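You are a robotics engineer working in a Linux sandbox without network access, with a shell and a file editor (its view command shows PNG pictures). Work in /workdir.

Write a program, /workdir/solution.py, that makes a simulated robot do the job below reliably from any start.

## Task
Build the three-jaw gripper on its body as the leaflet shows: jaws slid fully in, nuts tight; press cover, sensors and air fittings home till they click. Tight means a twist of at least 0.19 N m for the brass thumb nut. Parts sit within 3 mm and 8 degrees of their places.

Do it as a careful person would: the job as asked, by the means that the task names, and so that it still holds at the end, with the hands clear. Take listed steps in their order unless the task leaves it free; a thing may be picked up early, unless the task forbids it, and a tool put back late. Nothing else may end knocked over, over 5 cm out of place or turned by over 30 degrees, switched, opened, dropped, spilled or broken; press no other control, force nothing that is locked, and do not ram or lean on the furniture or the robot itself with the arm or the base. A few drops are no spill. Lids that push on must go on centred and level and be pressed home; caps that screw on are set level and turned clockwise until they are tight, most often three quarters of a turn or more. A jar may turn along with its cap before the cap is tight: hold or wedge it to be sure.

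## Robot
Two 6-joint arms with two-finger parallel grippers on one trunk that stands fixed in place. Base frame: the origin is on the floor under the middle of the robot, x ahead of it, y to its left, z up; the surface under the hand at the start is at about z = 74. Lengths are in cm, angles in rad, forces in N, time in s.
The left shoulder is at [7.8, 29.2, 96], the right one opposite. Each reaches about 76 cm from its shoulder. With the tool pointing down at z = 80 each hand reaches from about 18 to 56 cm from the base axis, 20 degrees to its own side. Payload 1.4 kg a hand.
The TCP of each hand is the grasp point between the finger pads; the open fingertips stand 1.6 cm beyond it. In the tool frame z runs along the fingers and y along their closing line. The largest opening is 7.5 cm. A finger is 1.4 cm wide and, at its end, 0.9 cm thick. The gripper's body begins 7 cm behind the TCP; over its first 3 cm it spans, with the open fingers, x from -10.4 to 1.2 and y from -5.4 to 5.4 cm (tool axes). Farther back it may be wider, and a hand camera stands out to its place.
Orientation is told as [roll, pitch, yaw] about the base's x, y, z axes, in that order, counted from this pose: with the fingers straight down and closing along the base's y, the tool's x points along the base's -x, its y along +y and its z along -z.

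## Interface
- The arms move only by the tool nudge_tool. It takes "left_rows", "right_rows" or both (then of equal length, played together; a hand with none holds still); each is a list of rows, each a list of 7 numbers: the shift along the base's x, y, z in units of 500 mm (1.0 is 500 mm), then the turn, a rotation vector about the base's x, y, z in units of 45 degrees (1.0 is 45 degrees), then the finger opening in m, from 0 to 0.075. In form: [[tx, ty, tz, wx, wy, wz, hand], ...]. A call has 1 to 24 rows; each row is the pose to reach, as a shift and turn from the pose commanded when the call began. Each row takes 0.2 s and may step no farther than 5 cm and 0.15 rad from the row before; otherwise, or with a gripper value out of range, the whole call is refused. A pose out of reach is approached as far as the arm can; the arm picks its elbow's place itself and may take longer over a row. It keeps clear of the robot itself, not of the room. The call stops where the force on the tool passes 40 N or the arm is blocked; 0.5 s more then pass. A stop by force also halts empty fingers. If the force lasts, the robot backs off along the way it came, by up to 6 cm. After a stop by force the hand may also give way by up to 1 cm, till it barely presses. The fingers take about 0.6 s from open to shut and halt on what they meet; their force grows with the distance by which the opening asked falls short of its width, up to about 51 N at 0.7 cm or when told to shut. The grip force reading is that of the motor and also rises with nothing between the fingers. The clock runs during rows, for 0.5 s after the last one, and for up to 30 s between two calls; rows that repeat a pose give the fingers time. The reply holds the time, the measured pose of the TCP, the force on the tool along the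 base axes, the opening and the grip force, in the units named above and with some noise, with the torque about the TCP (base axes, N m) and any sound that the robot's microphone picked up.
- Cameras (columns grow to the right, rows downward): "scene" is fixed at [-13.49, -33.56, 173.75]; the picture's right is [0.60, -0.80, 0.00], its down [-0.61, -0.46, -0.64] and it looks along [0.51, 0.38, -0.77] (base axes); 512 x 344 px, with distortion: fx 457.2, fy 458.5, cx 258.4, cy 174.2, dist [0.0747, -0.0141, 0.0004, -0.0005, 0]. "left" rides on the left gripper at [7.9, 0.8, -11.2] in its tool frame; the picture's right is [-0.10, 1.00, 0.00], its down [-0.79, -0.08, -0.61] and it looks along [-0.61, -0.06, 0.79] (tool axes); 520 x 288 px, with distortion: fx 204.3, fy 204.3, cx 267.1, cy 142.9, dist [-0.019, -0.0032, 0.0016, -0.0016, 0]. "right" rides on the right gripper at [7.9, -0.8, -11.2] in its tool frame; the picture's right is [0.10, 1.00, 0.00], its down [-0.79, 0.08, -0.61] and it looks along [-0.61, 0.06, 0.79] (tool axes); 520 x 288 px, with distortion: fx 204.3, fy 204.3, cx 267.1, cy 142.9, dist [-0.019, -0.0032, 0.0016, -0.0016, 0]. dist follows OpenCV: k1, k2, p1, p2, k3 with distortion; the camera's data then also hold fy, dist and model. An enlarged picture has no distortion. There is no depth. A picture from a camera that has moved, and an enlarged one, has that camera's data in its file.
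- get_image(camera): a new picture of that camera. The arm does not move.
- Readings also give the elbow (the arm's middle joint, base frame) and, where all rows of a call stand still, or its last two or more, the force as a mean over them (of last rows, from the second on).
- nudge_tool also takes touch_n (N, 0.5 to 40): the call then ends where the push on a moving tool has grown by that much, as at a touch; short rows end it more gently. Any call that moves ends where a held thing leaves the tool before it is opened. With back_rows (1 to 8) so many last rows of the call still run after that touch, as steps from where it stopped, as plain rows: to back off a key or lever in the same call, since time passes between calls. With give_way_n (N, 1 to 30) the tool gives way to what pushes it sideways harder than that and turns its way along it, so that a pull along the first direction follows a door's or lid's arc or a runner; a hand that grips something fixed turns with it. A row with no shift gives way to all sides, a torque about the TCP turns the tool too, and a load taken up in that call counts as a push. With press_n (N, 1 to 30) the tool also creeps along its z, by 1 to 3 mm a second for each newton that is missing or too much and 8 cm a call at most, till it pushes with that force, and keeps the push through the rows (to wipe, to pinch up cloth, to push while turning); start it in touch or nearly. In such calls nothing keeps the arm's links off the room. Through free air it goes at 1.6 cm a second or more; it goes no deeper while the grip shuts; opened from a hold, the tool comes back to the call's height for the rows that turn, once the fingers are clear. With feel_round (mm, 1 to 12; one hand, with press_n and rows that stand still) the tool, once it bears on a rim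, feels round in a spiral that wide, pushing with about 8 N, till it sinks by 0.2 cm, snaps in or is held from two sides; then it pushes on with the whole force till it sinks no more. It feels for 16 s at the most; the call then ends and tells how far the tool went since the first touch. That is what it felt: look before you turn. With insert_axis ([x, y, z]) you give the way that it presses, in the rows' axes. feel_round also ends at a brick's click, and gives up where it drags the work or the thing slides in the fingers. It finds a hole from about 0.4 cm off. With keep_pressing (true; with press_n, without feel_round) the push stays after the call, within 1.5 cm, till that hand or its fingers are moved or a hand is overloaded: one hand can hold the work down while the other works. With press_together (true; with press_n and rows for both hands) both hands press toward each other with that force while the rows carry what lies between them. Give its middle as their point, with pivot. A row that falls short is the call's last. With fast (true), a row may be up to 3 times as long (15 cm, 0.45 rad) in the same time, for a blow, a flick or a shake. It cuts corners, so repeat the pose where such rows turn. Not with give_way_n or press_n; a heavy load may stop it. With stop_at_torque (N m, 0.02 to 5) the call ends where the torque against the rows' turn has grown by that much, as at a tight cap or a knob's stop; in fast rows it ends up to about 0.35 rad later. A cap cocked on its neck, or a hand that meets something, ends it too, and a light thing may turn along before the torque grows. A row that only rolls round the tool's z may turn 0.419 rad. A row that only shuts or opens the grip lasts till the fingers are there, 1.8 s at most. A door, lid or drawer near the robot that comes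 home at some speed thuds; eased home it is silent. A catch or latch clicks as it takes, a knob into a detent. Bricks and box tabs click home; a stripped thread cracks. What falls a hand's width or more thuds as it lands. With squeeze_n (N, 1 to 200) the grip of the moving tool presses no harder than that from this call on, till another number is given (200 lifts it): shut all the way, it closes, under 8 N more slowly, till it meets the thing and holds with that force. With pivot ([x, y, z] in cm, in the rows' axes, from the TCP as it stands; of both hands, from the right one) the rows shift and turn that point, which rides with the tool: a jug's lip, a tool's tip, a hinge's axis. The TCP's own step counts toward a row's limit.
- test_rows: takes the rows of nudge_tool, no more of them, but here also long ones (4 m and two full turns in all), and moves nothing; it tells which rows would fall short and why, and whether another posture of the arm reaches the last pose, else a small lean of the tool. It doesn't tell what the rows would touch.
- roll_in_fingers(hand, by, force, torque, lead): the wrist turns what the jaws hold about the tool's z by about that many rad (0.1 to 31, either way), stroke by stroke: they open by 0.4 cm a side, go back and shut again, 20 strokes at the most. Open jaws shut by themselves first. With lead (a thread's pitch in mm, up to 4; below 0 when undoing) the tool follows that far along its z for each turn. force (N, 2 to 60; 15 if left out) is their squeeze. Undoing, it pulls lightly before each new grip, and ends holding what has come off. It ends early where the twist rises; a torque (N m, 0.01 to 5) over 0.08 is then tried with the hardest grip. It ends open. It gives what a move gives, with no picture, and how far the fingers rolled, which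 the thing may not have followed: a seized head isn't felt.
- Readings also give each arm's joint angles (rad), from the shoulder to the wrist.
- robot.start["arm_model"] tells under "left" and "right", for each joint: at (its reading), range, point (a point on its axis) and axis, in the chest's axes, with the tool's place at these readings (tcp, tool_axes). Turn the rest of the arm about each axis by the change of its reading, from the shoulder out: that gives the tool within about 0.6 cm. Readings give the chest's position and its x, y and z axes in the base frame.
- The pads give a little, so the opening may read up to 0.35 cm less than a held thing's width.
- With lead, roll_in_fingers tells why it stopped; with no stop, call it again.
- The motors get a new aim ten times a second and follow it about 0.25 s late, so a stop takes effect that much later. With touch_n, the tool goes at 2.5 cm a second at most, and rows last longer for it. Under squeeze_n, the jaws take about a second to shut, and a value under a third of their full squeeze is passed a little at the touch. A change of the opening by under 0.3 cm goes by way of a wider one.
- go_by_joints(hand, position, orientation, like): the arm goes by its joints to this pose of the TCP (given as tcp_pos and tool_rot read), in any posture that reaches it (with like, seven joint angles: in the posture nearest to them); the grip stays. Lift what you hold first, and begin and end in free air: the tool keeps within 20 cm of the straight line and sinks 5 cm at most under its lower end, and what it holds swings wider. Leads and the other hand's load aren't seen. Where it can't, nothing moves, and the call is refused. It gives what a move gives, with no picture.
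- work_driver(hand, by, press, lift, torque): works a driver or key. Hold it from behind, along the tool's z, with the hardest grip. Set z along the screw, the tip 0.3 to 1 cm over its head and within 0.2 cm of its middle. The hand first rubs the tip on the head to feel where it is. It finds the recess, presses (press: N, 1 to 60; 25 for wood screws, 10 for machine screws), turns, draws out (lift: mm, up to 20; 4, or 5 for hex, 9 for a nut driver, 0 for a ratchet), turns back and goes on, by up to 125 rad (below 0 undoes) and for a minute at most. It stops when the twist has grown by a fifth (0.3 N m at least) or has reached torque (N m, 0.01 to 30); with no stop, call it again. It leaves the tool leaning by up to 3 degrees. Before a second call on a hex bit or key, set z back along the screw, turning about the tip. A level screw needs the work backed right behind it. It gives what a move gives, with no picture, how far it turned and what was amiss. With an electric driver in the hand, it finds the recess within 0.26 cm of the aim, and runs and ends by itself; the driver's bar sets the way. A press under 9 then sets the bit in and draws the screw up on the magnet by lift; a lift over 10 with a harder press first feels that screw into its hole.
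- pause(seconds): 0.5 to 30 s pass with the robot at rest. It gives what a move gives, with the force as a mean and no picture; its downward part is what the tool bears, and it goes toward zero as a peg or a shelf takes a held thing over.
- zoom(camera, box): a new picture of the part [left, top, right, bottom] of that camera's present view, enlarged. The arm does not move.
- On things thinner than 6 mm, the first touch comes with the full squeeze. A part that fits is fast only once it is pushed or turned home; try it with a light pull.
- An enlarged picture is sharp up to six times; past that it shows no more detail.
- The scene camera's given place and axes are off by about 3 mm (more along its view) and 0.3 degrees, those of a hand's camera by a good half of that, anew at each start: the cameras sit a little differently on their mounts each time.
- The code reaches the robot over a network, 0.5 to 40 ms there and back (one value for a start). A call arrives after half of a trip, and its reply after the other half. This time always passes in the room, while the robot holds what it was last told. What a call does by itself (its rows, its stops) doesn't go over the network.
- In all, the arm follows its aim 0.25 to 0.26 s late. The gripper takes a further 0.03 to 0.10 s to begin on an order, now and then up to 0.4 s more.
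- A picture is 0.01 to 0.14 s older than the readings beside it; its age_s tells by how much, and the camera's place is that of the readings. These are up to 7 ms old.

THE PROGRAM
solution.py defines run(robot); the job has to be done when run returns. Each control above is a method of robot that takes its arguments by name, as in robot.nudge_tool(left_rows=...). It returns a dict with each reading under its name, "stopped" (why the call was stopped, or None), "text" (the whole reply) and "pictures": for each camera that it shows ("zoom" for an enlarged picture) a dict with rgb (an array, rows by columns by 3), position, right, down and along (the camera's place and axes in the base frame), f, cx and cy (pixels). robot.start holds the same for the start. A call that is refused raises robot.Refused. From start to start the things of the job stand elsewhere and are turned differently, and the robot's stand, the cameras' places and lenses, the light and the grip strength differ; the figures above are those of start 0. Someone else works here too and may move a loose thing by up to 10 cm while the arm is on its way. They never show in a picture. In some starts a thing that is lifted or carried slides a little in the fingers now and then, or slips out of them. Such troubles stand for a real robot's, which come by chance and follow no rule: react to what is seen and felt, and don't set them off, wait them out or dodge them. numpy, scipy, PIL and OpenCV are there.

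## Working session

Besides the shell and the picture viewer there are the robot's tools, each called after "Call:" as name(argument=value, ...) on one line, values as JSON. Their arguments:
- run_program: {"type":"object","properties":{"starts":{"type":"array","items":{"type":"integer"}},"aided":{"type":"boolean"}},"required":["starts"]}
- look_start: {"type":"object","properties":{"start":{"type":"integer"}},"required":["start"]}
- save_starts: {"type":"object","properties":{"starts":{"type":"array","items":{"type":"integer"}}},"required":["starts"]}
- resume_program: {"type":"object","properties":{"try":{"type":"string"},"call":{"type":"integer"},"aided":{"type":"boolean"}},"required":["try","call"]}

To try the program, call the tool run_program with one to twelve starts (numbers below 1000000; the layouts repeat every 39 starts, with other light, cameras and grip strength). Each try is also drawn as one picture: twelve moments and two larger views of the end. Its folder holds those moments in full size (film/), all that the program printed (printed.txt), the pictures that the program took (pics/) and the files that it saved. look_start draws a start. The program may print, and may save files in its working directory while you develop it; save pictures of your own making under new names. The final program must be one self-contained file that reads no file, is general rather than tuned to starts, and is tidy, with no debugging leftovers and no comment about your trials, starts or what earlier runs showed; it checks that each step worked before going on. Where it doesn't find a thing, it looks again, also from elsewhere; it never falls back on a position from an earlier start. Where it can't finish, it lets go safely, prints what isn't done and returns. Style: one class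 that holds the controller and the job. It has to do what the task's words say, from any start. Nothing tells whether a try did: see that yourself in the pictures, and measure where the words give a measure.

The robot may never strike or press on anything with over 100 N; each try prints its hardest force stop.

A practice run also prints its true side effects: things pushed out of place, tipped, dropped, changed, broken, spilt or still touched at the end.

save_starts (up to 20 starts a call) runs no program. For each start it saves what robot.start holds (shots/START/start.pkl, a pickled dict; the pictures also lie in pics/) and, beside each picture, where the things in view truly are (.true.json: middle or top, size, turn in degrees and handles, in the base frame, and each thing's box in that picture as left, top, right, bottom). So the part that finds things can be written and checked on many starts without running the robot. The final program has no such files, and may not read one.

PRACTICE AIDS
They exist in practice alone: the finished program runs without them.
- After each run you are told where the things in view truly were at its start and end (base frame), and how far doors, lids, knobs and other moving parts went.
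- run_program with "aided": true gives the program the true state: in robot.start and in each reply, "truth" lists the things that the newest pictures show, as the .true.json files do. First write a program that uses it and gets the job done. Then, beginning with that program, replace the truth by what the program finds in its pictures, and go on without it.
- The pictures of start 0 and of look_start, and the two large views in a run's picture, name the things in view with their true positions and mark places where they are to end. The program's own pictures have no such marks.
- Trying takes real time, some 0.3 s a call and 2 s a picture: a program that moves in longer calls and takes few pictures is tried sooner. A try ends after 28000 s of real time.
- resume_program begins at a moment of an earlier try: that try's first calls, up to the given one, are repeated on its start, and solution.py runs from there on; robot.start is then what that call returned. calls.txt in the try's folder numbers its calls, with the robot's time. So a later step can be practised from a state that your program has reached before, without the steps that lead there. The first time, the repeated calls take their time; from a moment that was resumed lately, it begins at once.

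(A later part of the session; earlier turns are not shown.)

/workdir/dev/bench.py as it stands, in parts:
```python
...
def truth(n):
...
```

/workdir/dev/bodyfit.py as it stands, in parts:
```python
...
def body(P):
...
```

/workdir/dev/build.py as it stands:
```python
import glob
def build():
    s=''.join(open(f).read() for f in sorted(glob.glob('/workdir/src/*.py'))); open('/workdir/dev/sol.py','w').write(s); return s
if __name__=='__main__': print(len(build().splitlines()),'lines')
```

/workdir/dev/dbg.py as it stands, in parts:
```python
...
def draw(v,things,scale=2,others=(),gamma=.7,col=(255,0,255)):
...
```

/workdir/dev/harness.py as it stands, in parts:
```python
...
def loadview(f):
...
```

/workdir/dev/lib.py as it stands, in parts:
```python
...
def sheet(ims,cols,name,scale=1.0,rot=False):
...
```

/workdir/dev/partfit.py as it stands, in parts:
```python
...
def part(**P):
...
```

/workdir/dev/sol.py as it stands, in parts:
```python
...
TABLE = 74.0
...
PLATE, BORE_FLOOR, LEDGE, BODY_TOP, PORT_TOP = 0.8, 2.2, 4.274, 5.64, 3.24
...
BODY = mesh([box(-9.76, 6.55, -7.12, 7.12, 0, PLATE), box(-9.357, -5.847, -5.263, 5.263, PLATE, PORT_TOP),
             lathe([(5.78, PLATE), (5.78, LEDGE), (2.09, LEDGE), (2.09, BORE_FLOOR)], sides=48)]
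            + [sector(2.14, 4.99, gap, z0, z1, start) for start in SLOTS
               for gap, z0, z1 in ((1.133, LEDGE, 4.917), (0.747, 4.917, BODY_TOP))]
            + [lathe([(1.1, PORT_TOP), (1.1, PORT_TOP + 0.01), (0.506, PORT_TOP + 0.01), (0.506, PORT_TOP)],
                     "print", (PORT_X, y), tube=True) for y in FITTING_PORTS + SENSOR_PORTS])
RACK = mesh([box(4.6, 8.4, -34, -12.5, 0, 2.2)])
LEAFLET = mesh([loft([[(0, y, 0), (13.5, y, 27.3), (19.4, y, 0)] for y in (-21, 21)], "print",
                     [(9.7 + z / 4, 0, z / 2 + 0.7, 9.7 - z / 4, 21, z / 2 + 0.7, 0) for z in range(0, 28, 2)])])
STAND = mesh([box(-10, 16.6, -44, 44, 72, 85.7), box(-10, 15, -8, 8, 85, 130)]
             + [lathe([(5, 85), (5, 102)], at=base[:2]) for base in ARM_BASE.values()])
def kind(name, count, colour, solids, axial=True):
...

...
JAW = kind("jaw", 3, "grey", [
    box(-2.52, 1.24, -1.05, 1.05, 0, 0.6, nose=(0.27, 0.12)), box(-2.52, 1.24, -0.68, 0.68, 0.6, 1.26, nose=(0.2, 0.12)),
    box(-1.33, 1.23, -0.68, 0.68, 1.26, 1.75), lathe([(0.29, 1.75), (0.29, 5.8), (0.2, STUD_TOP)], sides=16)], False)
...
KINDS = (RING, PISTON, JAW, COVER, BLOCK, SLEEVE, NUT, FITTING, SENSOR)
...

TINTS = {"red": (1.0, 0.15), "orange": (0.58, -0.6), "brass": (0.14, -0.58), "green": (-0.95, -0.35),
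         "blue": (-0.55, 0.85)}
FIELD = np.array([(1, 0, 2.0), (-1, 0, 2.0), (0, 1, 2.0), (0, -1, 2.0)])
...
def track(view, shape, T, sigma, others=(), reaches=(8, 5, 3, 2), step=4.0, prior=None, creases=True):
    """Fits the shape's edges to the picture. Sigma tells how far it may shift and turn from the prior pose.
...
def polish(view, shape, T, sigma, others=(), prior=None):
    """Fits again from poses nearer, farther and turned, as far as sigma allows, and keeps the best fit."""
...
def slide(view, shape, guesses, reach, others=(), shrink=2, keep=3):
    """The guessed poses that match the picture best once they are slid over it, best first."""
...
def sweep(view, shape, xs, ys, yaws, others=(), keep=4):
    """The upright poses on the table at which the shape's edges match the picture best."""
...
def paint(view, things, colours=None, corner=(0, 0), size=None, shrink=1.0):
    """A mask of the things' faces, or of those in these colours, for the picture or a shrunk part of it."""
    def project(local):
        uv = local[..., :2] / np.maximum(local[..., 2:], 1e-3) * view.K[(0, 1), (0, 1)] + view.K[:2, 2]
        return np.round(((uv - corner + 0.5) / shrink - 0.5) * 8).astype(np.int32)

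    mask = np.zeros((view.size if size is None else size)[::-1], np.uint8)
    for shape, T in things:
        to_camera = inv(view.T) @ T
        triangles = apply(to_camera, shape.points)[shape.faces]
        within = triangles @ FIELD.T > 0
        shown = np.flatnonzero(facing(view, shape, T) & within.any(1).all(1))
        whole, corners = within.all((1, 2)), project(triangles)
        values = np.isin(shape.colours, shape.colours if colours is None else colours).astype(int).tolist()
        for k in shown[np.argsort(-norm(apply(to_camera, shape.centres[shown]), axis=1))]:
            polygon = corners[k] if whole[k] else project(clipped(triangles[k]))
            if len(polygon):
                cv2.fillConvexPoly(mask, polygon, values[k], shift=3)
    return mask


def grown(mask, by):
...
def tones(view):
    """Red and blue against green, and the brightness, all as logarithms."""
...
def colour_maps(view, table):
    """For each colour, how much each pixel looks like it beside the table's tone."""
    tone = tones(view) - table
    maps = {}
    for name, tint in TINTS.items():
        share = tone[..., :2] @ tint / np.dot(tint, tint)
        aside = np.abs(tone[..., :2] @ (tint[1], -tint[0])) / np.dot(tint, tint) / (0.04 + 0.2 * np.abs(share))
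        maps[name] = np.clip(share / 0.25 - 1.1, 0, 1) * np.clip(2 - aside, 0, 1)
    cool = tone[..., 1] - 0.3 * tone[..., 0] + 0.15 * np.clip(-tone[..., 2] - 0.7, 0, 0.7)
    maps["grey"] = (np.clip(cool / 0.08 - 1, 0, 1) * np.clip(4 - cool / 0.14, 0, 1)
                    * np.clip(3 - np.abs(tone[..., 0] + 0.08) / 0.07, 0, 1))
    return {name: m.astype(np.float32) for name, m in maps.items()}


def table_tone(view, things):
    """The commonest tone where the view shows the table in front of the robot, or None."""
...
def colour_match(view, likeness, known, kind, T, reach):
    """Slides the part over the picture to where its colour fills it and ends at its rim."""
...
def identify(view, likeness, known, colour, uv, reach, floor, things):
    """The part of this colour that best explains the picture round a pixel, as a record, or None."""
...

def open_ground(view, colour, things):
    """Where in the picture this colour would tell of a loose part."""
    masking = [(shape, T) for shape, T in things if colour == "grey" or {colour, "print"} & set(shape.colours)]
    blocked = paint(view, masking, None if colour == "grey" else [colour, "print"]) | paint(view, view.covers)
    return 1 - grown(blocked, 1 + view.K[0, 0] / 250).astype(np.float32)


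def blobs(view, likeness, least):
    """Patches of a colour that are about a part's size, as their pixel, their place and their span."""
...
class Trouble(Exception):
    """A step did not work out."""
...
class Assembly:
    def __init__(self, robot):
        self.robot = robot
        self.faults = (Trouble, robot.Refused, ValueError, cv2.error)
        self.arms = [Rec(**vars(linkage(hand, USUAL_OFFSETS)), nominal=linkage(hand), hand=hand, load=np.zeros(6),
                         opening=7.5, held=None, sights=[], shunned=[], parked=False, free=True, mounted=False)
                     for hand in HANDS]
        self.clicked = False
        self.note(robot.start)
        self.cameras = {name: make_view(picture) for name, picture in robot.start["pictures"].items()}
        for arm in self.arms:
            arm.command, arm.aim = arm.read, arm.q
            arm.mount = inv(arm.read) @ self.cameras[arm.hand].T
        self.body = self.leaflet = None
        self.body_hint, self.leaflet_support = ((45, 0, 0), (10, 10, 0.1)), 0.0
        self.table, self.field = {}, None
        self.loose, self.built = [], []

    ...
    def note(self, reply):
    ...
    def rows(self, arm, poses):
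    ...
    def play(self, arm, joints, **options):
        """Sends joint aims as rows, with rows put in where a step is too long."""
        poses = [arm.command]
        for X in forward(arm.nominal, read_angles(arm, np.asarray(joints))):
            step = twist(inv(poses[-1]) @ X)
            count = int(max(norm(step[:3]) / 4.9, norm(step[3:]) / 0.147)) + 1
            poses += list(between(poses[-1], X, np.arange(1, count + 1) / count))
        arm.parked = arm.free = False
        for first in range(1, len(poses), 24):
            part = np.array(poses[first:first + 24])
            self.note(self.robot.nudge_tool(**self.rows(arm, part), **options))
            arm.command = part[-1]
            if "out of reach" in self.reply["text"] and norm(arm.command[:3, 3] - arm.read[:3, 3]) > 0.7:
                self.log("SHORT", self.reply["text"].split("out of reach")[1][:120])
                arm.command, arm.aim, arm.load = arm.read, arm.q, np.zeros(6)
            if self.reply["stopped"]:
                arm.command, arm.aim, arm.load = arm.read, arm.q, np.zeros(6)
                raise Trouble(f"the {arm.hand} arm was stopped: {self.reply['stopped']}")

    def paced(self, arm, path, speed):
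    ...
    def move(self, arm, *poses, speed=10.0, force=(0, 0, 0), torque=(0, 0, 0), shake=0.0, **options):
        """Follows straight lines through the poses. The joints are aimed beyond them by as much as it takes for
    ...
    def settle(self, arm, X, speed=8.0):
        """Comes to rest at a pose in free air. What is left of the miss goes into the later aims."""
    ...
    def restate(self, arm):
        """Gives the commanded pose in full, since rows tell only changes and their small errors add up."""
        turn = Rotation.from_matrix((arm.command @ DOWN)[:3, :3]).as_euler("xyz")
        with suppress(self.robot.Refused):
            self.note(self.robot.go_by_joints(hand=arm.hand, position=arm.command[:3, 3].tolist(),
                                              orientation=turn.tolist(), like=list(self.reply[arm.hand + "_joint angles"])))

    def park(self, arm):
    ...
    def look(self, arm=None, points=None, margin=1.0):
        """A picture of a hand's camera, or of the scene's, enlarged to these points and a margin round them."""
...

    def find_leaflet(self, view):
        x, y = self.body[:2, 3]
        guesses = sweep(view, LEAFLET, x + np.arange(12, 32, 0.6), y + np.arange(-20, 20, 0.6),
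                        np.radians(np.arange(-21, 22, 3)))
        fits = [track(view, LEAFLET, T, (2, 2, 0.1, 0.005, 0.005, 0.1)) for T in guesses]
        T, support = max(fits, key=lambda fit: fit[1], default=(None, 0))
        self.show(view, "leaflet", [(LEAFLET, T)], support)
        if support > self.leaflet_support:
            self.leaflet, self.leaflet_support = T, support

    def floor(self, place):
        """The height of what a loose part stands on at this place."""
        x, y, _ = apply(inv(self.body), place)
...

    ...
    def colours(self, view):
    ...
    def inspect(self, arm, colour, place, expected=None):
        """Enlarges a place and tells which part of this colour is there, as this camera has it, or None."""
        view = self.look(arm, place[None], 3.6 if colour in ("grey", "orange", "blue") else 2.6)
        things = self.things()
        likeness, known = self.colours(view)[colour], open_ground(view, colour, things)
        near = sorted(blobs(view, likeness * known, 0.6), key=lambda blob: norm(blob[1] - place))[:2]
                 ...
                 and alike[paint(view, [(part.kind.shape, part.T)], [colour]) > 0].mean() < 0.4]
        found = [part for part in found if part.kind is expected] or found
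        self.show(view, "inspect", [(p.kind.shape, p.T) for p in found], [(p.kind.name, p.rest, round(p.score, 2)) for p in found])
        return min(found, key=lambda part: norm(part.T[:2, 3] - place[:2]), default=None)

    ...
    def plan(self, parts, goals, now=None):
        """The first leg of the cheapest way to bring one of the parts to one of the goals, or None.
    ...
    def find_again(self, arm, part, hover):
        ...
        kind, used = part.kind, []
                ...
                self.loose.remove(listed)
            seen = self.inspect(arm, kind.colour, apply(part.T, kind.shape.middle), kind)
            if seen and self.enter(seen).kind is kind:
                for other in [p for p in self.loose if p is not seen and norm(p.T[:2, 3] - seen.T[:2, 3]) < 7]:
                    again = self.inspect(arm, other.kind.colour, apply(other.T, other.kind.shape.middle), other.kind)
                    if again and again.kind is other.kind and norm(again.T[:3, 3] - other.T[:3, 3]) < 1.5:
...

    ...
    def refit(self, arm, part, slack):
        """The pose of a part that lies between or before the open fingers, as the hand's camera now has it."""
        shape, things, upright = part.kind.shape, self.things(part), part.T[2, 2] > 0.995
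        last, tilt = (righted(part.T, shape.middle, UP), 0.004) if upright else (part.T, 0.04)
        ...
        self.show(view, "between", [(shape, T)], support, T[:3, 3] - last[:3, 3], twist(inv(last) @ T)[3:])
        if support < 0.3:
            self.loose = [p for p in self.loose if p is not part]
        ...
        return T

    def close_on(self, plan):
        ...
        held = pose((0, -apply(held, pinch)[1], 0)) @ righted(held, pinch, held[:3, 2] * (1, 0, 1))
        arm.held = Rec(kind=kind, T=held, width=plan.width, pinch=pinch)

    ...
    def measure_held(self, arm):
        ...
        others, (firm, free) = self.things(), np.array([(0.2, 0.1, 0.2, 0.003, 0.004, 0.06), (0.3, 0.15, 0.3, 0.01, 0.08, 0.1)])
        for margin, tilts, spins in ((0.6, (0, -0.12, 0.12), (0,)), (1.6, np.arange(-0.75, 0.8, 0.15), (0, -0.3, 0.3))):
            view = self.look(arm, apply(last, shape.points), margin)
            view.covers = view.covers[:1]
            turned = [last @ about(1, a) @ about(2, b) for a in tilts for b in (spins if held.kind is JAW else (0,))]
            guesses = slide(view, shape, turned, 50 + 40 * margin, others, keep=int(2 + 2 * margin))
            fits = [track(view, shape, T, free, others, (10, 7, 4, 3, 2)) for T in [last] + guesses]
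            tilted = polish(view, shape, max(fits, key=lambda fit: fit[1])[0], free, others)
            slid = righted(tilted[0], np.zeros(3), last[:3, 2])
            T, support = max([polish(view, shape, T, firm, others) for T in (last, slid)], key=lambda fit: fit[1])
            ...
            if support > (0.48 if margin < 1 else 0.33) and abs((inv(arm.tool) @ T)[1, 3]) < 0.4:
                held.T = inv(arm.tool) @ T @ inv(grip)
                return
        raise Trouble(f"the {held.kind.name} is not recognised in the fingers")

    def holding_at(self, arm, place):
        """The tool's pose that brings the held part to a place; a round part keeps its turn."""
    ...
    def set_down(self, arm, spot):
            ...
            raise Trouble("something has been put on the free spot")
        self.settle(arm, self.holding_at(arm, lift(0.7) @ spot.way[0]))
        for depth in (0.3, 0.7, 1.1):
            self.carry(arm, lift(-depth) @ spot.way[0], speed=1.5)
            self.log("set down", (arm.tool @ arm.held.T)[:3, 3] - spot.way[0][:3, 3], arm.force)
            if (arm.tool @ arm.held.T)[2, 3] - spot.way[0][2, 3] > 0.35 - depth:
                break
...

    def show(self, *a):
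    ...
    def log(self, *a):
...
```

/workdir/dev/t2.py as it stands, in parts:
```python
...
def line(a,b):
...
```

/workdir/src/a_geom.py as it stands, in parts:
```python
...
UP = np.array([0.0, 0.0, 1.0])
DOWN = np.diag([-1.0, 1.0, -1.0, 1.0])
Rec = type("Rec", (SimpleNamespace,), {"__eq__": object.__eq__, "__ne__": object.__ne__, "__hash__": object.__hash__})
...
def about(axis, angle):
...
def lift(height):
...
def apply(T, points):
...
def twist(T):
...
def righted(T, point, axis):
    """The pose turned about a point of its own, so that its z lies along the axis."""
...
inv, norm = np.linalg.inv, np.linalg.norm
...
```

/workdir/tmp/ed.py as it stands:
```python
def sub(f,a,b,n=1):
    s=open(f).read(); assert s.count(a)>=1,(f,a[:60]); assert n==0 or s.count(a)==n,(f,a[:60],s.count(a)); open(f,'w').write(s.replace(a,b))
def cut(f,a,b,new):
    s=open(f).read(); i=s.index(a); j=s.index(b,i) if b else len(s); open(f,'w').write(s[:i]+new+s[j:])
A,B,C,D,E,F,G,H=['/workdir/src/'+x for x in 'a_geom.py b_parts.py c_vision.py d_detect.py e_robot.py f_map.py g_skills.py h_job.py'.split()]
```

```bash
cd /workdir/tmp; cat > p41.py <<'EOF'
from ed import *
sub(E,'''            self.note(self.robot.nudge_tool(**self.rows(arm, part), **options))
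            arm.command = part[-1]
            if "out of reach" in self.reply["text"] and norm(arm.command[:3, 3] - arm.read[:3, 3]) > 0.7:
                self.log("SHORT", self.reply["text"].split("out of reach")[1][:120])
                arm.command, arm.aim, arm.load = arm.read, arm.q, np.zeros(6)
            if self.reply["stopped"]:
                arm.command, arm.aim, arm.load = arm.read, arm.q, np.zeros(6)
                raise Trouble(f"the {arm.hand} arm was stopped: {self.reply['stopped']}")
''','''            self.moved(arm, part[-1], self.robot.nudge_tool(**self.rows(arm, part), **options))

    def moved(self, arm, command, reply):
        """Notes the reply to a move. One that fell short leaves the arm commanded to where it is."""
        self.note(reply)
        arm.command = command
        if reply["stopped"] or "out of reach" in reply["text"] and norm(command[:3, 3] - arm.read[:3, 3]) > 0.7:
            self.log("SHORT", reply["text"].split("out of reach")[-1][:120])
            arm.command, arm.aim, arm.load = arm.read, arm.q, np.zeros(6)
        if reply["stopped"]:
            raise Trouble(f"the {arm.hand} arm was stopped: {reply['stopped']}")
''')
sub(E,'''        turn = Rotation.from_matrix((arm.command @ DOWN)[:3, :3]).as_euler("xyz")
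        with suppress(self.robot.Refused):
            self.note(self.robot.go_by_joints(hand=arm.hand, position=arm.command[:3, 3].tolist(),
                                              orientation=turn.tolist(), like=list(self.reply[arm.hand + "_joint angles"])))
''','''        place, turn = arm.command[:3, 3], Rotation.from_matrix((arm.command @ DOWN)[:3, :3]).as_euler("xyz")
        with suppress(self.robot.Refused):
            self.moved(arm, arm.command, self.robot.go_by_joints(
                hand=arm.hand, position=place.tolist(), orientation=turn.tolist(),
                like=list(self.reply[arm.hand + "_joint angles"])))
''')
# ---- leaflet
cut(E,'    def find_leaflet(self','    def floor(self','''    def find_leaflet(self, view):
        """Searches one more view for the leaflet, and keeps the pose that all these views bear out best."""
        x, y = self.body[:2, 3]
        guesses = sweep(view, LEAFLET, x + np.arange(12, 32, 0.6), y + np.arange(-20, 20, 0.6),
                        np.radians(np.arange(-21, 22, 3)))
        self.leaflet_views.append(view)
        self.leaflet_fits += [track(view, LEAFLET, T, (2, 2, 0.1, 0.005, 0.005, 0.1))[0] for T in guesses]
        self.leaflet = max(self.leaflet_fits, default=None, key=lambda T: sum(
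            track(seen, LEAFLET, T, (0.6, 0.6, 0.2, 0.005, 0.005, 0.02), (), (4, 2))[1] for seen in self.leaflet_views))
        self.show(view, "leaflet", [(LEAFLET, self.leaflet)], self.leaflet is not None and twist(self.leaflet))

''')
sub(E,'''        self.body_hint, self.leaflet_support = ((45, 0, 0), (10, 10, 0.1)), 0.0
''','''        self.body_hint = (45, 0, 0), (10, 10, 0.1)
        self.leaflet_views, self.leaflet_fits = [], []
''')
# ---- slips
sub(F,'width=plan.width, pinch=pinch)','width=plan.width, pinch=pinch, doubt=0.0)')
sub(F,'''        for margin, tilts, spins in ((0.6, (0, -0.12, 0.12), (0,)), (1.6, np.arange(-0.75, 0.8, 0.15), (0, -0.3, 0.3))):
''','''        for margin, drops, tilts, spins in ((0.6, [0], (0, -0.12, 0.12), [0]),
                                            (1.6, [0], np.arange(-0.75, 0.8, 0.15), (0, -0.3, 0.3)),
                                            (2.8, (0.8, 1.6, 2.4, 3.2), np.arange(-0.4, 0.5, 0.2), [0])):
''')
sub(F,'''            turned = [last @ about(1, a) @ about(2, b) for a in tilts for b in (spins if held.kind is JAW else (0,))]
            guesses = slide(view, shape, turned, 50 + 40 * margin, others, keep=int(2 + 2 * margin))
''','''            turned = [lift(-drop) @ last @ about(1, tilt) @ about(2, spin)
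                      for drop, tilt, spin in product(drops, tilts, spins if held.kind is JAW else [0])]
            guesses = slide(view, shape, turned, 30 if any(drops) else 50 + 40 * margin, others, keep=int(2 + 2 * margin))
''')
sub(F,'''            tilted = polish(view, shape, max(fits, key=lambda fit: fit[1])[0], free, others)
''','''            best = max(fits, key=lambda fit: fit[1] - (abs((inv(arm.tool) @ fit[0])[1, 3]) > 0.5))[0]
            tilted = polish(view, shape, best, free, others)
''')
sub(F,'''                held.T = inv(arm.tool) @ T @ inv(grip)
                return
''','''                held.T, held.doubt = inv(arm.tool) @ T @ inv(grip), 0.0
                return
        held.doubt = 3.2
''')
sub(F,'''        self.settle(arm, self.holding_at(arm, lift(0.7) @ spot.way[0]))
        for depth in (0.3, 0.7, 1.1):
''','''        doubt = arm.held.doubt
        self.settle(arm, self.holding_at(arm, lift(0.7 + doubt) @ spot.way[0]))
        for depth in np.arange(0.3 - doubt, 1.2, 0.4):
''')
sub(F,'> 0.35 - depth:','> 0.35 + 0.1 * doubt - depth:')
EOF
python3 p41.py; cd ..; python3 dev/build.py; cat tmp/t1.py; grep -n -e 'TROUBLE' runs/036_start66/log.txt | cut -c1-120 | tail -9; grep -n "sensor" runs/036_start66/log.txt | cut -c1-140 | head -20; grep -i sensor runs/036_start66/printed.txt | head; ls runs/036_start66
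```

```text
1930 lines
import sys; sys.path.insert(0,'/workdir/dev')
from harness import *
ims=[]
for f in sys.argv[2:]:
    view,Ts,w=loadview(glob.glob('/workdir/runs/'+f+'*.pkl')[0]); colour=sys.argv[1]
    K={k.name:k for k in KINDS}
    things=[(BODY,w.body),(RACK,w.body),(LEAFLET,w.leaflet),(STAND,np.eye(4))]+[(K[n].shape,T) for n,T in w.built]
    tone=table_tone(view,things); print(tone,np.round(twist(w.leaflet),2))
    lik=colour_maps(view,tone if tone is not None else np.array([0.08,-0.25,4.9]))[colour]; known=open_ground(view,colour,things)
    for uv,spot,span in blobs(view,lik*known,0.6):
        p=identify(view,lik,known,colour,uv,0.3*span,lambda p:TABLE+PLATE*(lambda x,y,z:-9.76<x<6.55 and abs(y)<7.12)(*apply(inv(w.body),p)),things); print(uv.round(),spot.round(1),round(span,1),p and (p.kind.name,p.rest,round(p.score,2),p.T[:3,3].round(1)))
    ims+=[view.image.astype(np.uint8),(np.dstack([lik,known*0.5,lik*known])*255).astype(np.uint8)]
sheet(ims,2,'/workdir/tmp/m.png',1.0)
189:[224 252s] TROUBLE the robot's stand is in the way to the piston
195:[235 268s] TROUBLE the piston cannot be gripped as planned
694:[972 1264s] TROUBLE the sensor is no longer where it was
738:[1033 1317s] TROUBLE the sensor is no longer where it was
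779:[1090 1364s] TROUBLE the sensor is no longer where it was
819:[1147 1413s] TROUBLE the sensor is no longer where it was
853:[1197 1456s] TROUBLE the sensor is no longer where it was
893:[1253 1503s] TROUBLE the sensor is no longer where it was
934:[1311 1554s] TROUBLE the sensor is no longer where it was
30:[34 45s] v/020_inspect [('sensor', 0, 0.44)]
57:[69 75s] v/047_inspect [('sensor', 0, 0.46)]
680:[955 1253s] plan sensor (np.float64(0.6677427208960153), 'right', array([33.337,  1.616, 74.895]), array([31.097, -8.921, 75.94 ]))
694:[972 1264s] TROUBLE the sensor is no longer where it was
701:[985 1276s] v/459_inspect [('sensor', 0, 0.33)]
721:[1013 1301s] v/479_inspect [('sensor', 0, 0.41)]
725:[1015 1301s] plan sensor (np.float64(0.729783064162832), 'right', array([33.327,  1.631, 74.622]), array([31.097, -8.921, 75.94 ]))
738:[1033 1317s] TROUBLE the sensor is no longer where it was
742:[1042 1326s] v/498_inspect [('sensor', 0, 0.36)]
760:[1069 1349s] v/516_inspect [('sensor', 0, 0.46)]
766:[1073 1349s] plan sensor (np.float64(0.7340829580498708), 'right', array([41.057,  1.912, 74.756]), array([31.097, -8.921, 75.94 ]))
779:[1090 1364s] TROUBLE the sensor is no longer where it was
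781:[1097 1371s] v/535_inspect [('sensor', 0, 0.39)]
801:[1126 1397s] v/555_inspect [('sensor', 0, 0.48)]
806:[1129 1397s] plan sensor (np.float64(0.6890553581179221), 'right', array([33.547,  1.539, 74.851]), array([31.097, -8.921, 75.94 ]))
819:[1147 1413s] TROUBLE the sensor is no longer where it was
825:[1159 1424s] v/577_inspect [('sensor', 0, 0.4)]
838:[1179 1442s] v/590_inspect [('sensor', 0, 0.44)]
840:[1179 1442s] plan sensor (np.float64(0.7537003847578304), 'right', array([33.481,  1.628, 74.547]), array([31.097, -8.921, 75.94 ]))
853:[1197 1456s] TROUBLE the sensor is no longer where it was
Trouble: the sensor is no longer where it was.
Trouble: the sensor is no longer where it was.
Trouble: the sensor is no longer where it was.
Trouble: the sensor is no longer where it was.
Trouble: the sensor is no longer where it was.
Trouble: the sensor is no longer where it was.
Trouble: the sensor is no longer where it was.
sol.Trouble: the sensor is no longer where it was
calls.txt
film
film.png
log.txt
moves.pkl
pics
printed.txt
solution.py
v
```

```bash
cd /workdir; sed -n 680,702p runs/036_start66/log.txt | cut -c1-100; python3 tmp/t1.py orange 036_start66/v/020_ 036_start66/v/459_ 036_start66/v/479_
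```

```text
[955 1253s] plan sensor (np.float64(0.6677427208960153), 'right', array([33.337,  1.616, 74.895]), a
[959 1259s] v/440_inspect []
[960 1259s] v/441_inspect []
[960 1259s] v/442_scan 5
[961 1259s] v/443_inspect []
[964 1262s] v/444_inspect []
[965 1262s] v/445_inspect []
[965 1262s] v/446_scan 4
[966 1262s] v/447_inspect []
[969 1264s] v/448_inspect []
[970 1264s] v/449_inspect []
[971 1264s] v/450_inspect []
[971 1264s] v/451_scan 3
[972 1264s] v/452_inspect []
[972 1264s] TROUBLE the sensor is no longer where it was
[977 1269s] v/453_inspect []
[978 1269s] v/454_inspect []
[979 1269s] v/455_inspect []
[980 1269s] v/456_inspect []
[980 1269s] v/457_scan 3
[982 1274s] v/458_scan 3
[985 1276s] v/459_inspect [('sensor', 0, 0.33)]
[986 1276s] v/460_inspect []
[ 0.067 -0.232  4.808] [63.19 -4.22 74.   -0.   -0.    0.17]
[258.  26.] [31.9  0.2 75.2] 2.3 ('sensor', 1, 0.16, array([28.2,  0.9, 75.4]))
[256. 145.] [34.5  3.4 75.2] 2.6 ('sensor', 0, 0.45, array([33.4,  1.7, 74.7]))
[ 0.061 -0.232  4.943] [63.19 -4.22 74.   -0.   -0.    0.17]
[278.  14.] [30.9  0.6 75.2] 2.1 ('sensor', 1, 0.11, array([32.4, -3.1, 75.2]))
[244. 153.] [32.8  3.6 75.2] 2.8 ('sensor', 0, 0.33, array([33.3,  1.6, 74.6]))
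[ 0.074 -0.232  4.855] [63.19 -4.22 74.   -0.   -0.    0.17]
[257. 149.] [41.7  0.5 75.2] 2.5 ('sensor', 0, 0.41, array([41.2,  1.8, 75.1]))
```

View /workdir/tmp/m.png

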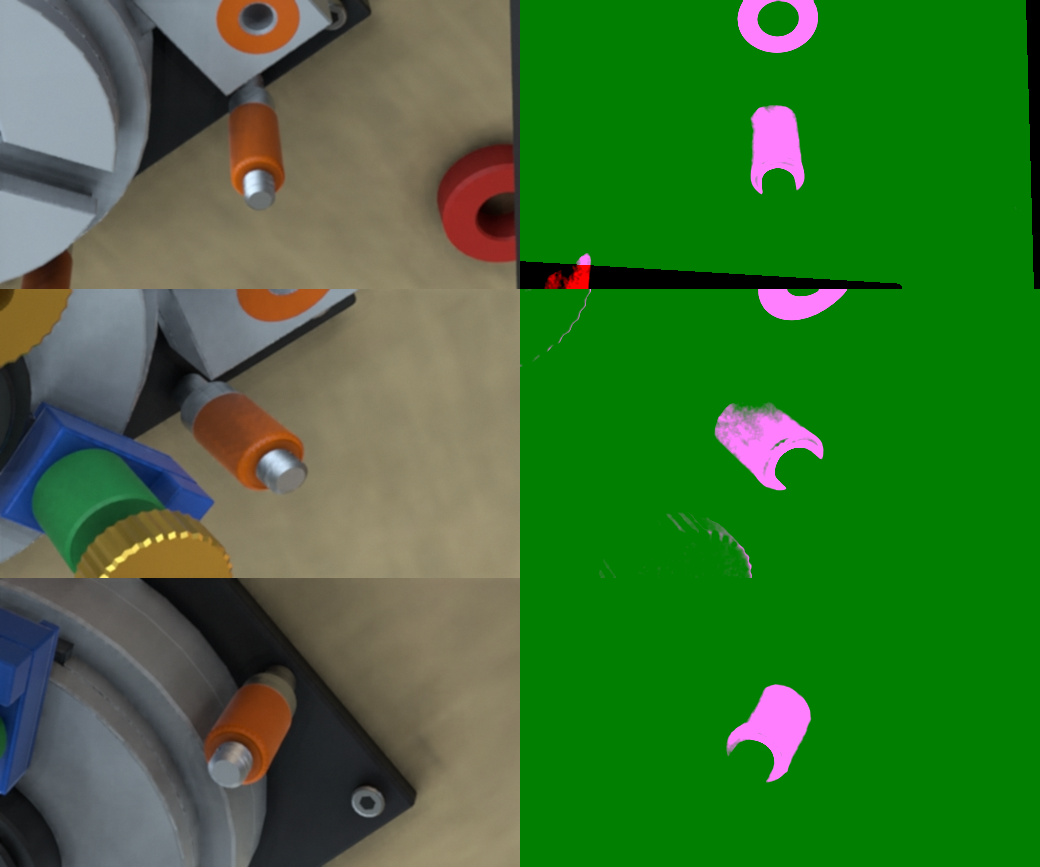

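```bash
cd /workdir; cat > tmp/t11.py <<'EOF'
import sys; sys.path.insert(0,'/workdir/dev')
from harness import *
ims=[]
for f in sys.argv[2:]:
    view,Ts,w=loadview(glob.glob('/workdir/runs/'+f+'*.pkl')[0]); colour=sys.argv[1]
    K={k.name:k for k in KINDS}
    things=[(BODY,w.body),(RACK,w.body),(LEAFLET,w.leaflet),(STAND,np.eye(4))]+[(K[n].shape,T) for n,T in w.built]
    tone=table_tone(view,things)
    lik=colour_maps(view,tone if tone is not None else np.array([0.08,-0.25,4.9]))[colour]; known=open_ground(view,colour,things); ps=[]
    for uv,spot,span in blobs(view,lik*known,0.6):
        p=identify(view,lik,known,colour,uv,0.3*span,lambda p:TABLE+PLATE*(lambda x,y,z:-9.76<x<6.55 and abs(y)<7.12)(*apply(inv(w.body),p)),things)
        if p:
            ps.append((p.kind.shape,p.T)); print(f,uv.round(),p.kind.name,p.rest,round(p.score,2),p.T[:3,3].round(1),'support',round(track(view,p.kind.shape,p.T,p.sigma,things,(2,),3)[1],2),'colour',round(colour_match(view,lik,known,p.kind,p.T,0)[0],2))
    ims+=[draw(view,ps,1),(np.dstack([lik,known*0.5,lik*known])*255).astype(np.uint8)]
sheet(ims,4,'/workdir/tmp/m.png',0.9)
EOF
python3 tmp/t11.py orange 036_start66/v/{443,447,452,459,479,020}_
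```

```text
036_start66/v/443_ [253. 168.] sensor 0 0.23 [33.2  1.9 74.8] support 0.53 colour 0.41
036_start66/v/447_ [236.  82.] sensor 0 0.18 [41.1  1.6 74.9] support 0.6 colour 0.3
036_start66/v/447_ [495. 234.] sensor 0 0.23 [33.4  1.8 74.8] support 0.56 colour 0.37
036_start66/v/452_ [237.  83.] sensor 0 0.18 [41.1  1.6 74.9] support 0.59 colour 0.31
036_start66/v/452_ [496. 235.] sensor 0 0.22 [33.4  1.7 74.9] support 0.59 colour 0.37
036_start66/v/459_ [278.  14.] sensor 1 0.11 [32.4 -3.1 75.2] support 0.68 colour 0.23
036_start66/v/459_ [244. 153.] sensor 0 0.33 [33.3  1.6 74.6] support 0.57 colour 0.57
036_start66/v/479_ [257. 149.] sensor 0 0.41 [41.2  1.8 75.1] support 0.65 colour 0.62
036_start66/v/020_ [258.  26.] sensor 1 0.16 [28.2  0.9 75.4] support 0.57 colour 0.38
036_start66/v/020_ [256. 145.] sensor 0 0.45 [33.4  1.7 74.7] support 0.6 colour 0.72
```

View /workdir/tmp/m.png

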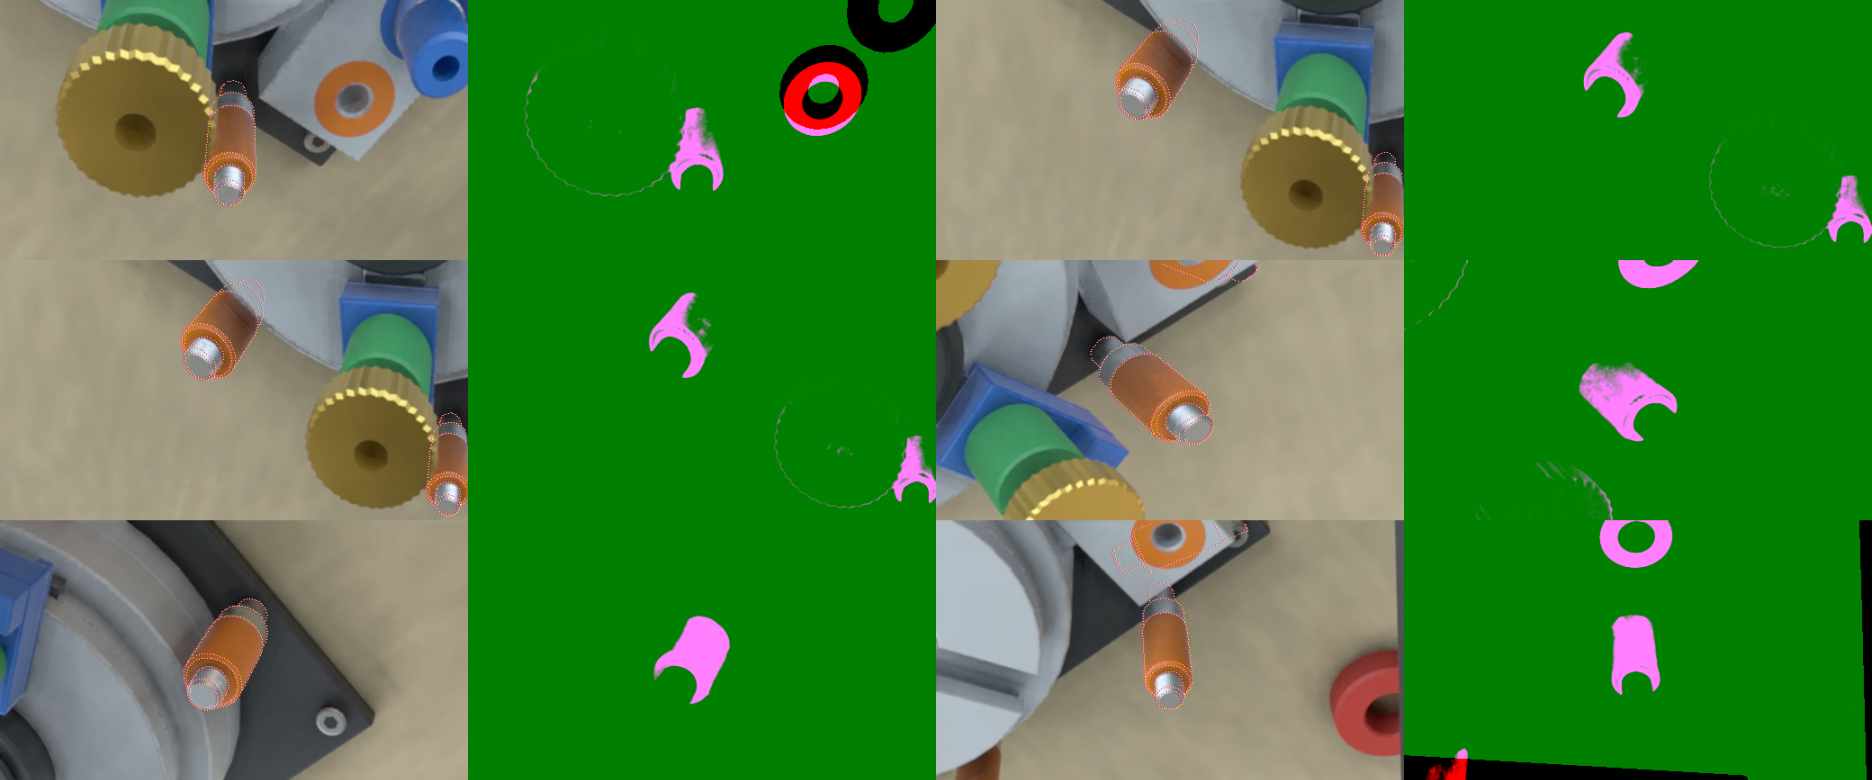

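```bash
cd /workdir; cat > tmp/t12.py <<'EOF'
import sys; sys.path.insert(0,'/workdir/dev')
from harness import *
K={k.name:k for k in KINDS}
# tones inside the painted colour of each found part, over many inspect views
S={}
for r in sorted(glob.glob('/workdir/runs/036_start*')):
    for l in open(r+'/log.txt'):
        if '_between' not in l and 'gripped' not in l and ' plan ' not in l: continue
        if ' plan ' in l: name=l.split(' plan ')[1].split()[0]; continue
        if '_between' in l and name in('sensor','ring','nut','fitting','block','sleeve'):
            f=l.split()[2]; view,Ts,w=loadview(r+'/'+f+'.pkl'); k=K[name]
            things=[(BODY,w.body),(RACK,w.body),(LEAFLET,w.leaflet),(STAND,np.eye(4)),(k.shape,Ts[0])]
            tone=table_tone(view,things)
            if tone is None: continue
            m=cv2.erode(paint(view,[(k.shape,Ts[0])],[k.colour])&(1-grown(paint(view,view.covers),4)),np.ones((7,7)))>0
            t=(tones(view)-tone)[m]
            if len(t)>200: S.setdefault(k.colour,[]).append(t[np.random.choice(len(t),200)])
view,Ts,w=loadview(glob.glob('/workdir/runs/036_start66/v/447_*.pkl')[0]); t=tones(view)-np.array([.065,-.232,4.85])
print(t[50:100:8,225:265:8,:2].round(2).reshape(7,-1))
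im=np.full((800,800,3),255,np.uint8); C=dict(red=(0,0,255),orange=(0,140,255),brass=(0,160,160),blue=(255,0,0),green=(0,160,0))
P=lambda t:(np.c_[400+t[:,0]*280,400-t[:,1]*280]).astype(int).clip(0,799)
for c,v in S.items():
    p=P(np.vstack(v)); im[p[:,1],p[:,0]]=C[c]
for x in np.arange(-1,1.01,.5):
    cv2.line(im,(int(400+280*x),0),(int(400+280*x),799),(200,200,200)); cv2.line(im,(0,int(400+280*x)),(799,int(400+280*x)),(200,200,200))
cv2.imwrite('/workdir/tmp/m.png',im); pickle.dump(S,open('/workdir/tmp/tones.pkl','wb'))
EOF
python3 tmp/t12.py
```

```text
[[ 0.18 -0.08  0.55 -0.5   0.49 -0.26  0.44 -0.13  0.38 -0.  ]
 [ 0.54 -0.46  0.54 -0.36  0.48 -0.18  0.45 -0.12  0.44 -0.07]
 [ 0.57 -0.56  0.53 -0.35  0.48 -0.17  0.46 -0.12  0.47 -0.17]
 [ 0.53 -0.37  0.51 -0.33  0.5  -0.26  0.44 -0.14  0.47 -0.16]
 [ 0.61 -0.91  0.62 -1.    0.52 -0.35  0.53 -0.32  0.49 -0.19]
 [-0.16  0.31 -0.01  0.27  0.61 -0.88  0.53 -0.34  0.47 -0.16]
 [-0.16  0.31 -0.16  0.31  0.11  0.2   0.61 -0.93  0.59 -0.57]]
```

View /workdir/tmp/m.png

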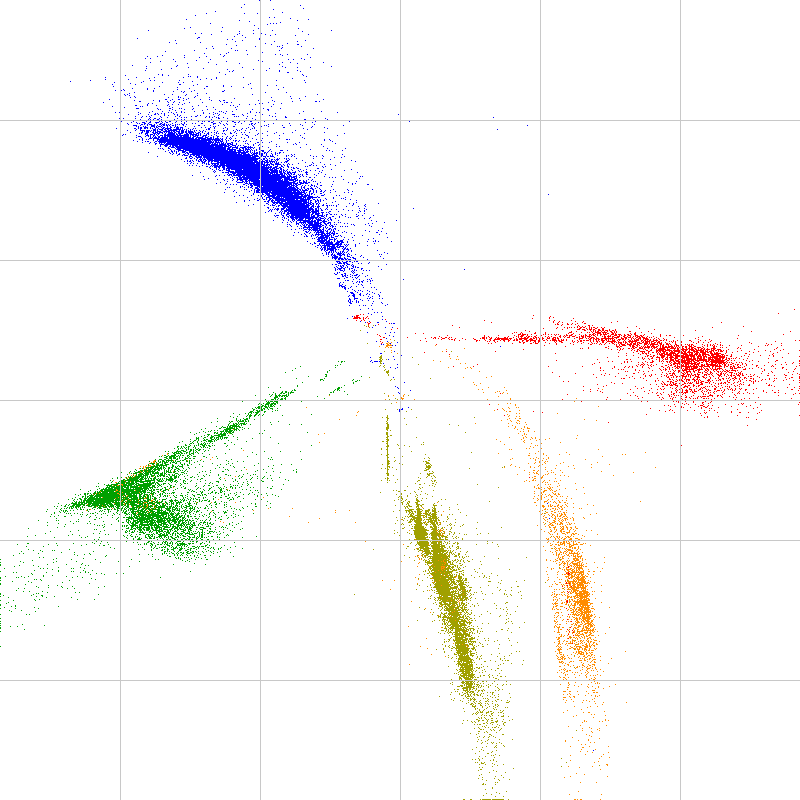

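```bash
cd /workdir/tmp; cat > p42.py <<'EOF'
from ed import *
sub(C,'''TINTS = {"red": (1.0, 0.15), "orange": (0.58, -0.6), "brass": (0.14, -0.58), "green": (-0.95, -0.35),
         "blue": (-0.55, 0.85)}''','''TINTS = (("red", (1.0, 0.15)), ("orange", (0.58, -0.6)), ("orange", (0.52, -0.2)), ("brass", (0.14, -0.58)),
         ("green", (-0.95, -0.35)), ("blue", (-0.55, 0.85)))''')
sub(C,'for name, tint in TINTS.items():','for name, tint in TINTS:')
sub(C,'maps[name] = np.clip(share / 0.25 - 1.1, 0, 1) * np.clip(2 - aside, 0, 1)','maps[name] = np.maximum(np.clip(share / 0.25 - 1.1, 0, 1) * np.clip(2 - aside, 0, 1), maps.get(name, 0))')
sub(C,'''        for k in shown[np.argsort(-norm(apply(to_camera, shape.centres[shown]), axis=1))]:''','''        far = norm(apply(to_camera, shape.centres[shown]), axis=1) - 6 * (shape.colours[shown] == "print")
        for k in shown[np.argsort(-far)]:''')
sub(D,'def open_ground(','''def follow(view, part, slack, things):
    """The pose of a part that is known to within this slack, and the share of its edges that the view bears out."""
    shape = part.kind.shape
    last, tilt = (righted(part.T, shape.middle, UP), 0.004) if part.T[2, 2] > 0.995 else (part.T, 0.04)
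    sigma = np.r_[[slack] * 3, np.abs(last[:3, :3].T @ (tilt, tilt, 0.05))]
    fits = [track(view, shape, T, sigma, things, (10, 6, 4, 3, 2), prior=last)
            for T in [last] + slide(view, shape, [last], 50, things)]
    return polish(view, shape, max(fits, key=lambda fit: fit[1])[0], sigma, things, last)


def open_ground(''')
cut(F,'        shape, things, upright = part.kind.shape','        if support < 0.3:','''        view = self.look(arm, apply(part.T, part.kind.shape.points), 0.5)
        T, support = follow(view, part, slack, self.things(part))
        self.show(view, "between", [(part.kind.shape, T)], support, T[:3, 3] - part.T[:3, 3], twist(inv(part.T) @ T)[3:])
''')
sub(F,'''"""Enlarges a place and tells which part of this colour is there, as this camera has it, or None."""''','''"""Enlarges a place and tells which part of this colour is there, as this camera has it, or None.

        A part that is expected there may be told by its edges alone."""''')
sub(F,'''        things = self.things()
        likeness, known = self.colours(view)[colour]''','''        things = self.things(expected)
        likeness, known = self.colours(view)[colour]''')
sub(F,'''        found = [part for part in found if part.kind is expected] or found
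''','''        if expected and not any(part.kind is expected.kind for part in found):
            T, support = follow(view, expected, 0.3, things)
            self.log("by edges", expected.kind.name, support)
            found += [Rec(kind=expected.kind, T=T, rest=-1, score=support)] * (support > 0.62)
        found = [part for part in found if expected and part.kind is expected.kind] or found
''')
sub(F,'apply(part.T, kind.shape.middle), kind)','apply(part.T, kind.shape.middle), part)')
sub(F,'apply(other.T, other.kind.shape.middle), other.kind)','apply(other.T, other.kind.shape.middle), other)')
EOF
python3 p42.py; cd ..; python3 dev/build.py; python3 tmp/t11.py orange 036_start66/v/{443,447,452,459,479,020}_; cat dev/bench.py; python3 - <<'EOF'
import sys; sys.path.insert(0,'/workdir/dev')
from offline import *
for n in range(39):
    t=[(th['name'],np.round(th['centre'],0).tolist(),round(th['tilt'])) for th in truth(n) if th['tilt']>8]
    if t: print(n,t)
EOF
```

```text
1942 lines
036_start66/v/443_ [257. 164.] sensor 0 0.36 [33.2  1.9 74.8] support 0.56 colour 0.66
036_start66/v/447_ [244.  79.] sensor 0 0.42 [41.1  1.6 74.9] support 0.61 colour 0.69
036_start66/v/447_ [498. 232.] sensor 0 0.36 [33.4  1.7 74.9] support 0.58 colour 0.62
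036_start66/v/452_ [245.  79.] sensor 0 0.39 [41.1  1.6 74.9] support 0.58 colour 0.65
036_start66/v/452_ [499. 231.] sensor 0 0.37 [33.4  1.7 74.9] support 0.61 colour 0.62
036_start66/v/459_ [243. 149.] sensor 0 0.46 [33.3  1.6 74.6] support 0.57 colour 0.79
036_start66/v/479_ [255. 149.] sensor 0 0.48 [41.2  1.8 75.1] support 0.64 colour 0.74
036_start66/v/020_ [256. 145.] sensor 0 0.52 [33.4  1.6 74.8] support 0.6 colour 0.81
from harness import *
import json,re
def truth(n):
    out={}
    for f in glob.glob(f'/workdir/shots/{n%39}/pics/*.true.json'):
        for t in json.load(open(f))['things']:
            out[(t['name'],tuple(np.round(t['centre'])))]=t
    return list(out.values())
if __name__=='__main__':
    R={}; t0=time.process_time(); bad=[]
    for run in sys.argv[1:]:
        tr=truth(int(run.split('start')[1])); tone={}
        for f in sorted(glob.glob(f'/workdir/runs/{run}/v/*_inspect.pkl')):
            v,Ts,w=loadview(f); things=[(BODY,w.body),(RACK,w.body),(LEAFLET,w.leaflet),(STAND,np.eye(4))]
            t=table_tone(v,things); t=tone[v.name]=t if t is not None else tone.get(v.name,np.array([.08,-.22,4.9]))
            maps=colour_maps(v,t)
            for th in tr:
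                kind=[k for k in KINDS if k.name in th['name'].split()][0]; m=np.array(th['centre'])+(-.7,0,0)
                if norm(pixels(v,m)-v.size/2)>110: continue
                kn=open_ground(v,kind.colour,things); lk=maps[kind.colour]
                bl=sorted(blobs(v,lk*kn,.6),key=lambda b:norm(b[1]-m))[:1]
                if not bl or norm(bl[0][1]-m)>4: continue
                p=identify(v,lk,kn,kind.colour,bl[0][0],.3*bl[0][2],lambda p:74.,things)
                yaw=0 if not p or kind.axial else (np.degrees(np.arctan2(p.T[1,0],p.T[0,0]))-th['yaw']+180)%360-180
                ok=p and p.kind is kind and abs(yaw)<4 and (p.rest>0)==(th['tilt']>20)
                R.setdefault(kind.name,[]).append(f"{p.score*100:.0f}" + ('' if ok else f'!{p.kind.name}{p.rest}:{yaw:.0f}') if p else '!')
                if not ok or p.score<.4: bad.append(draw(v,[(p.kind.shape,p.T)] if p else [],1))
    for k,r in R.items(): print(k,' '.join(r))
    print(time.process_time()-t0); bad and sheet(bad[:12],3,'/workdir/tmp/m.png',1)
7 [('orange sensor', [47.0, 4.0, 75.0], 90)]
35 [('orange sensor', [29.0, -5.0, 75.0], 90)]
```

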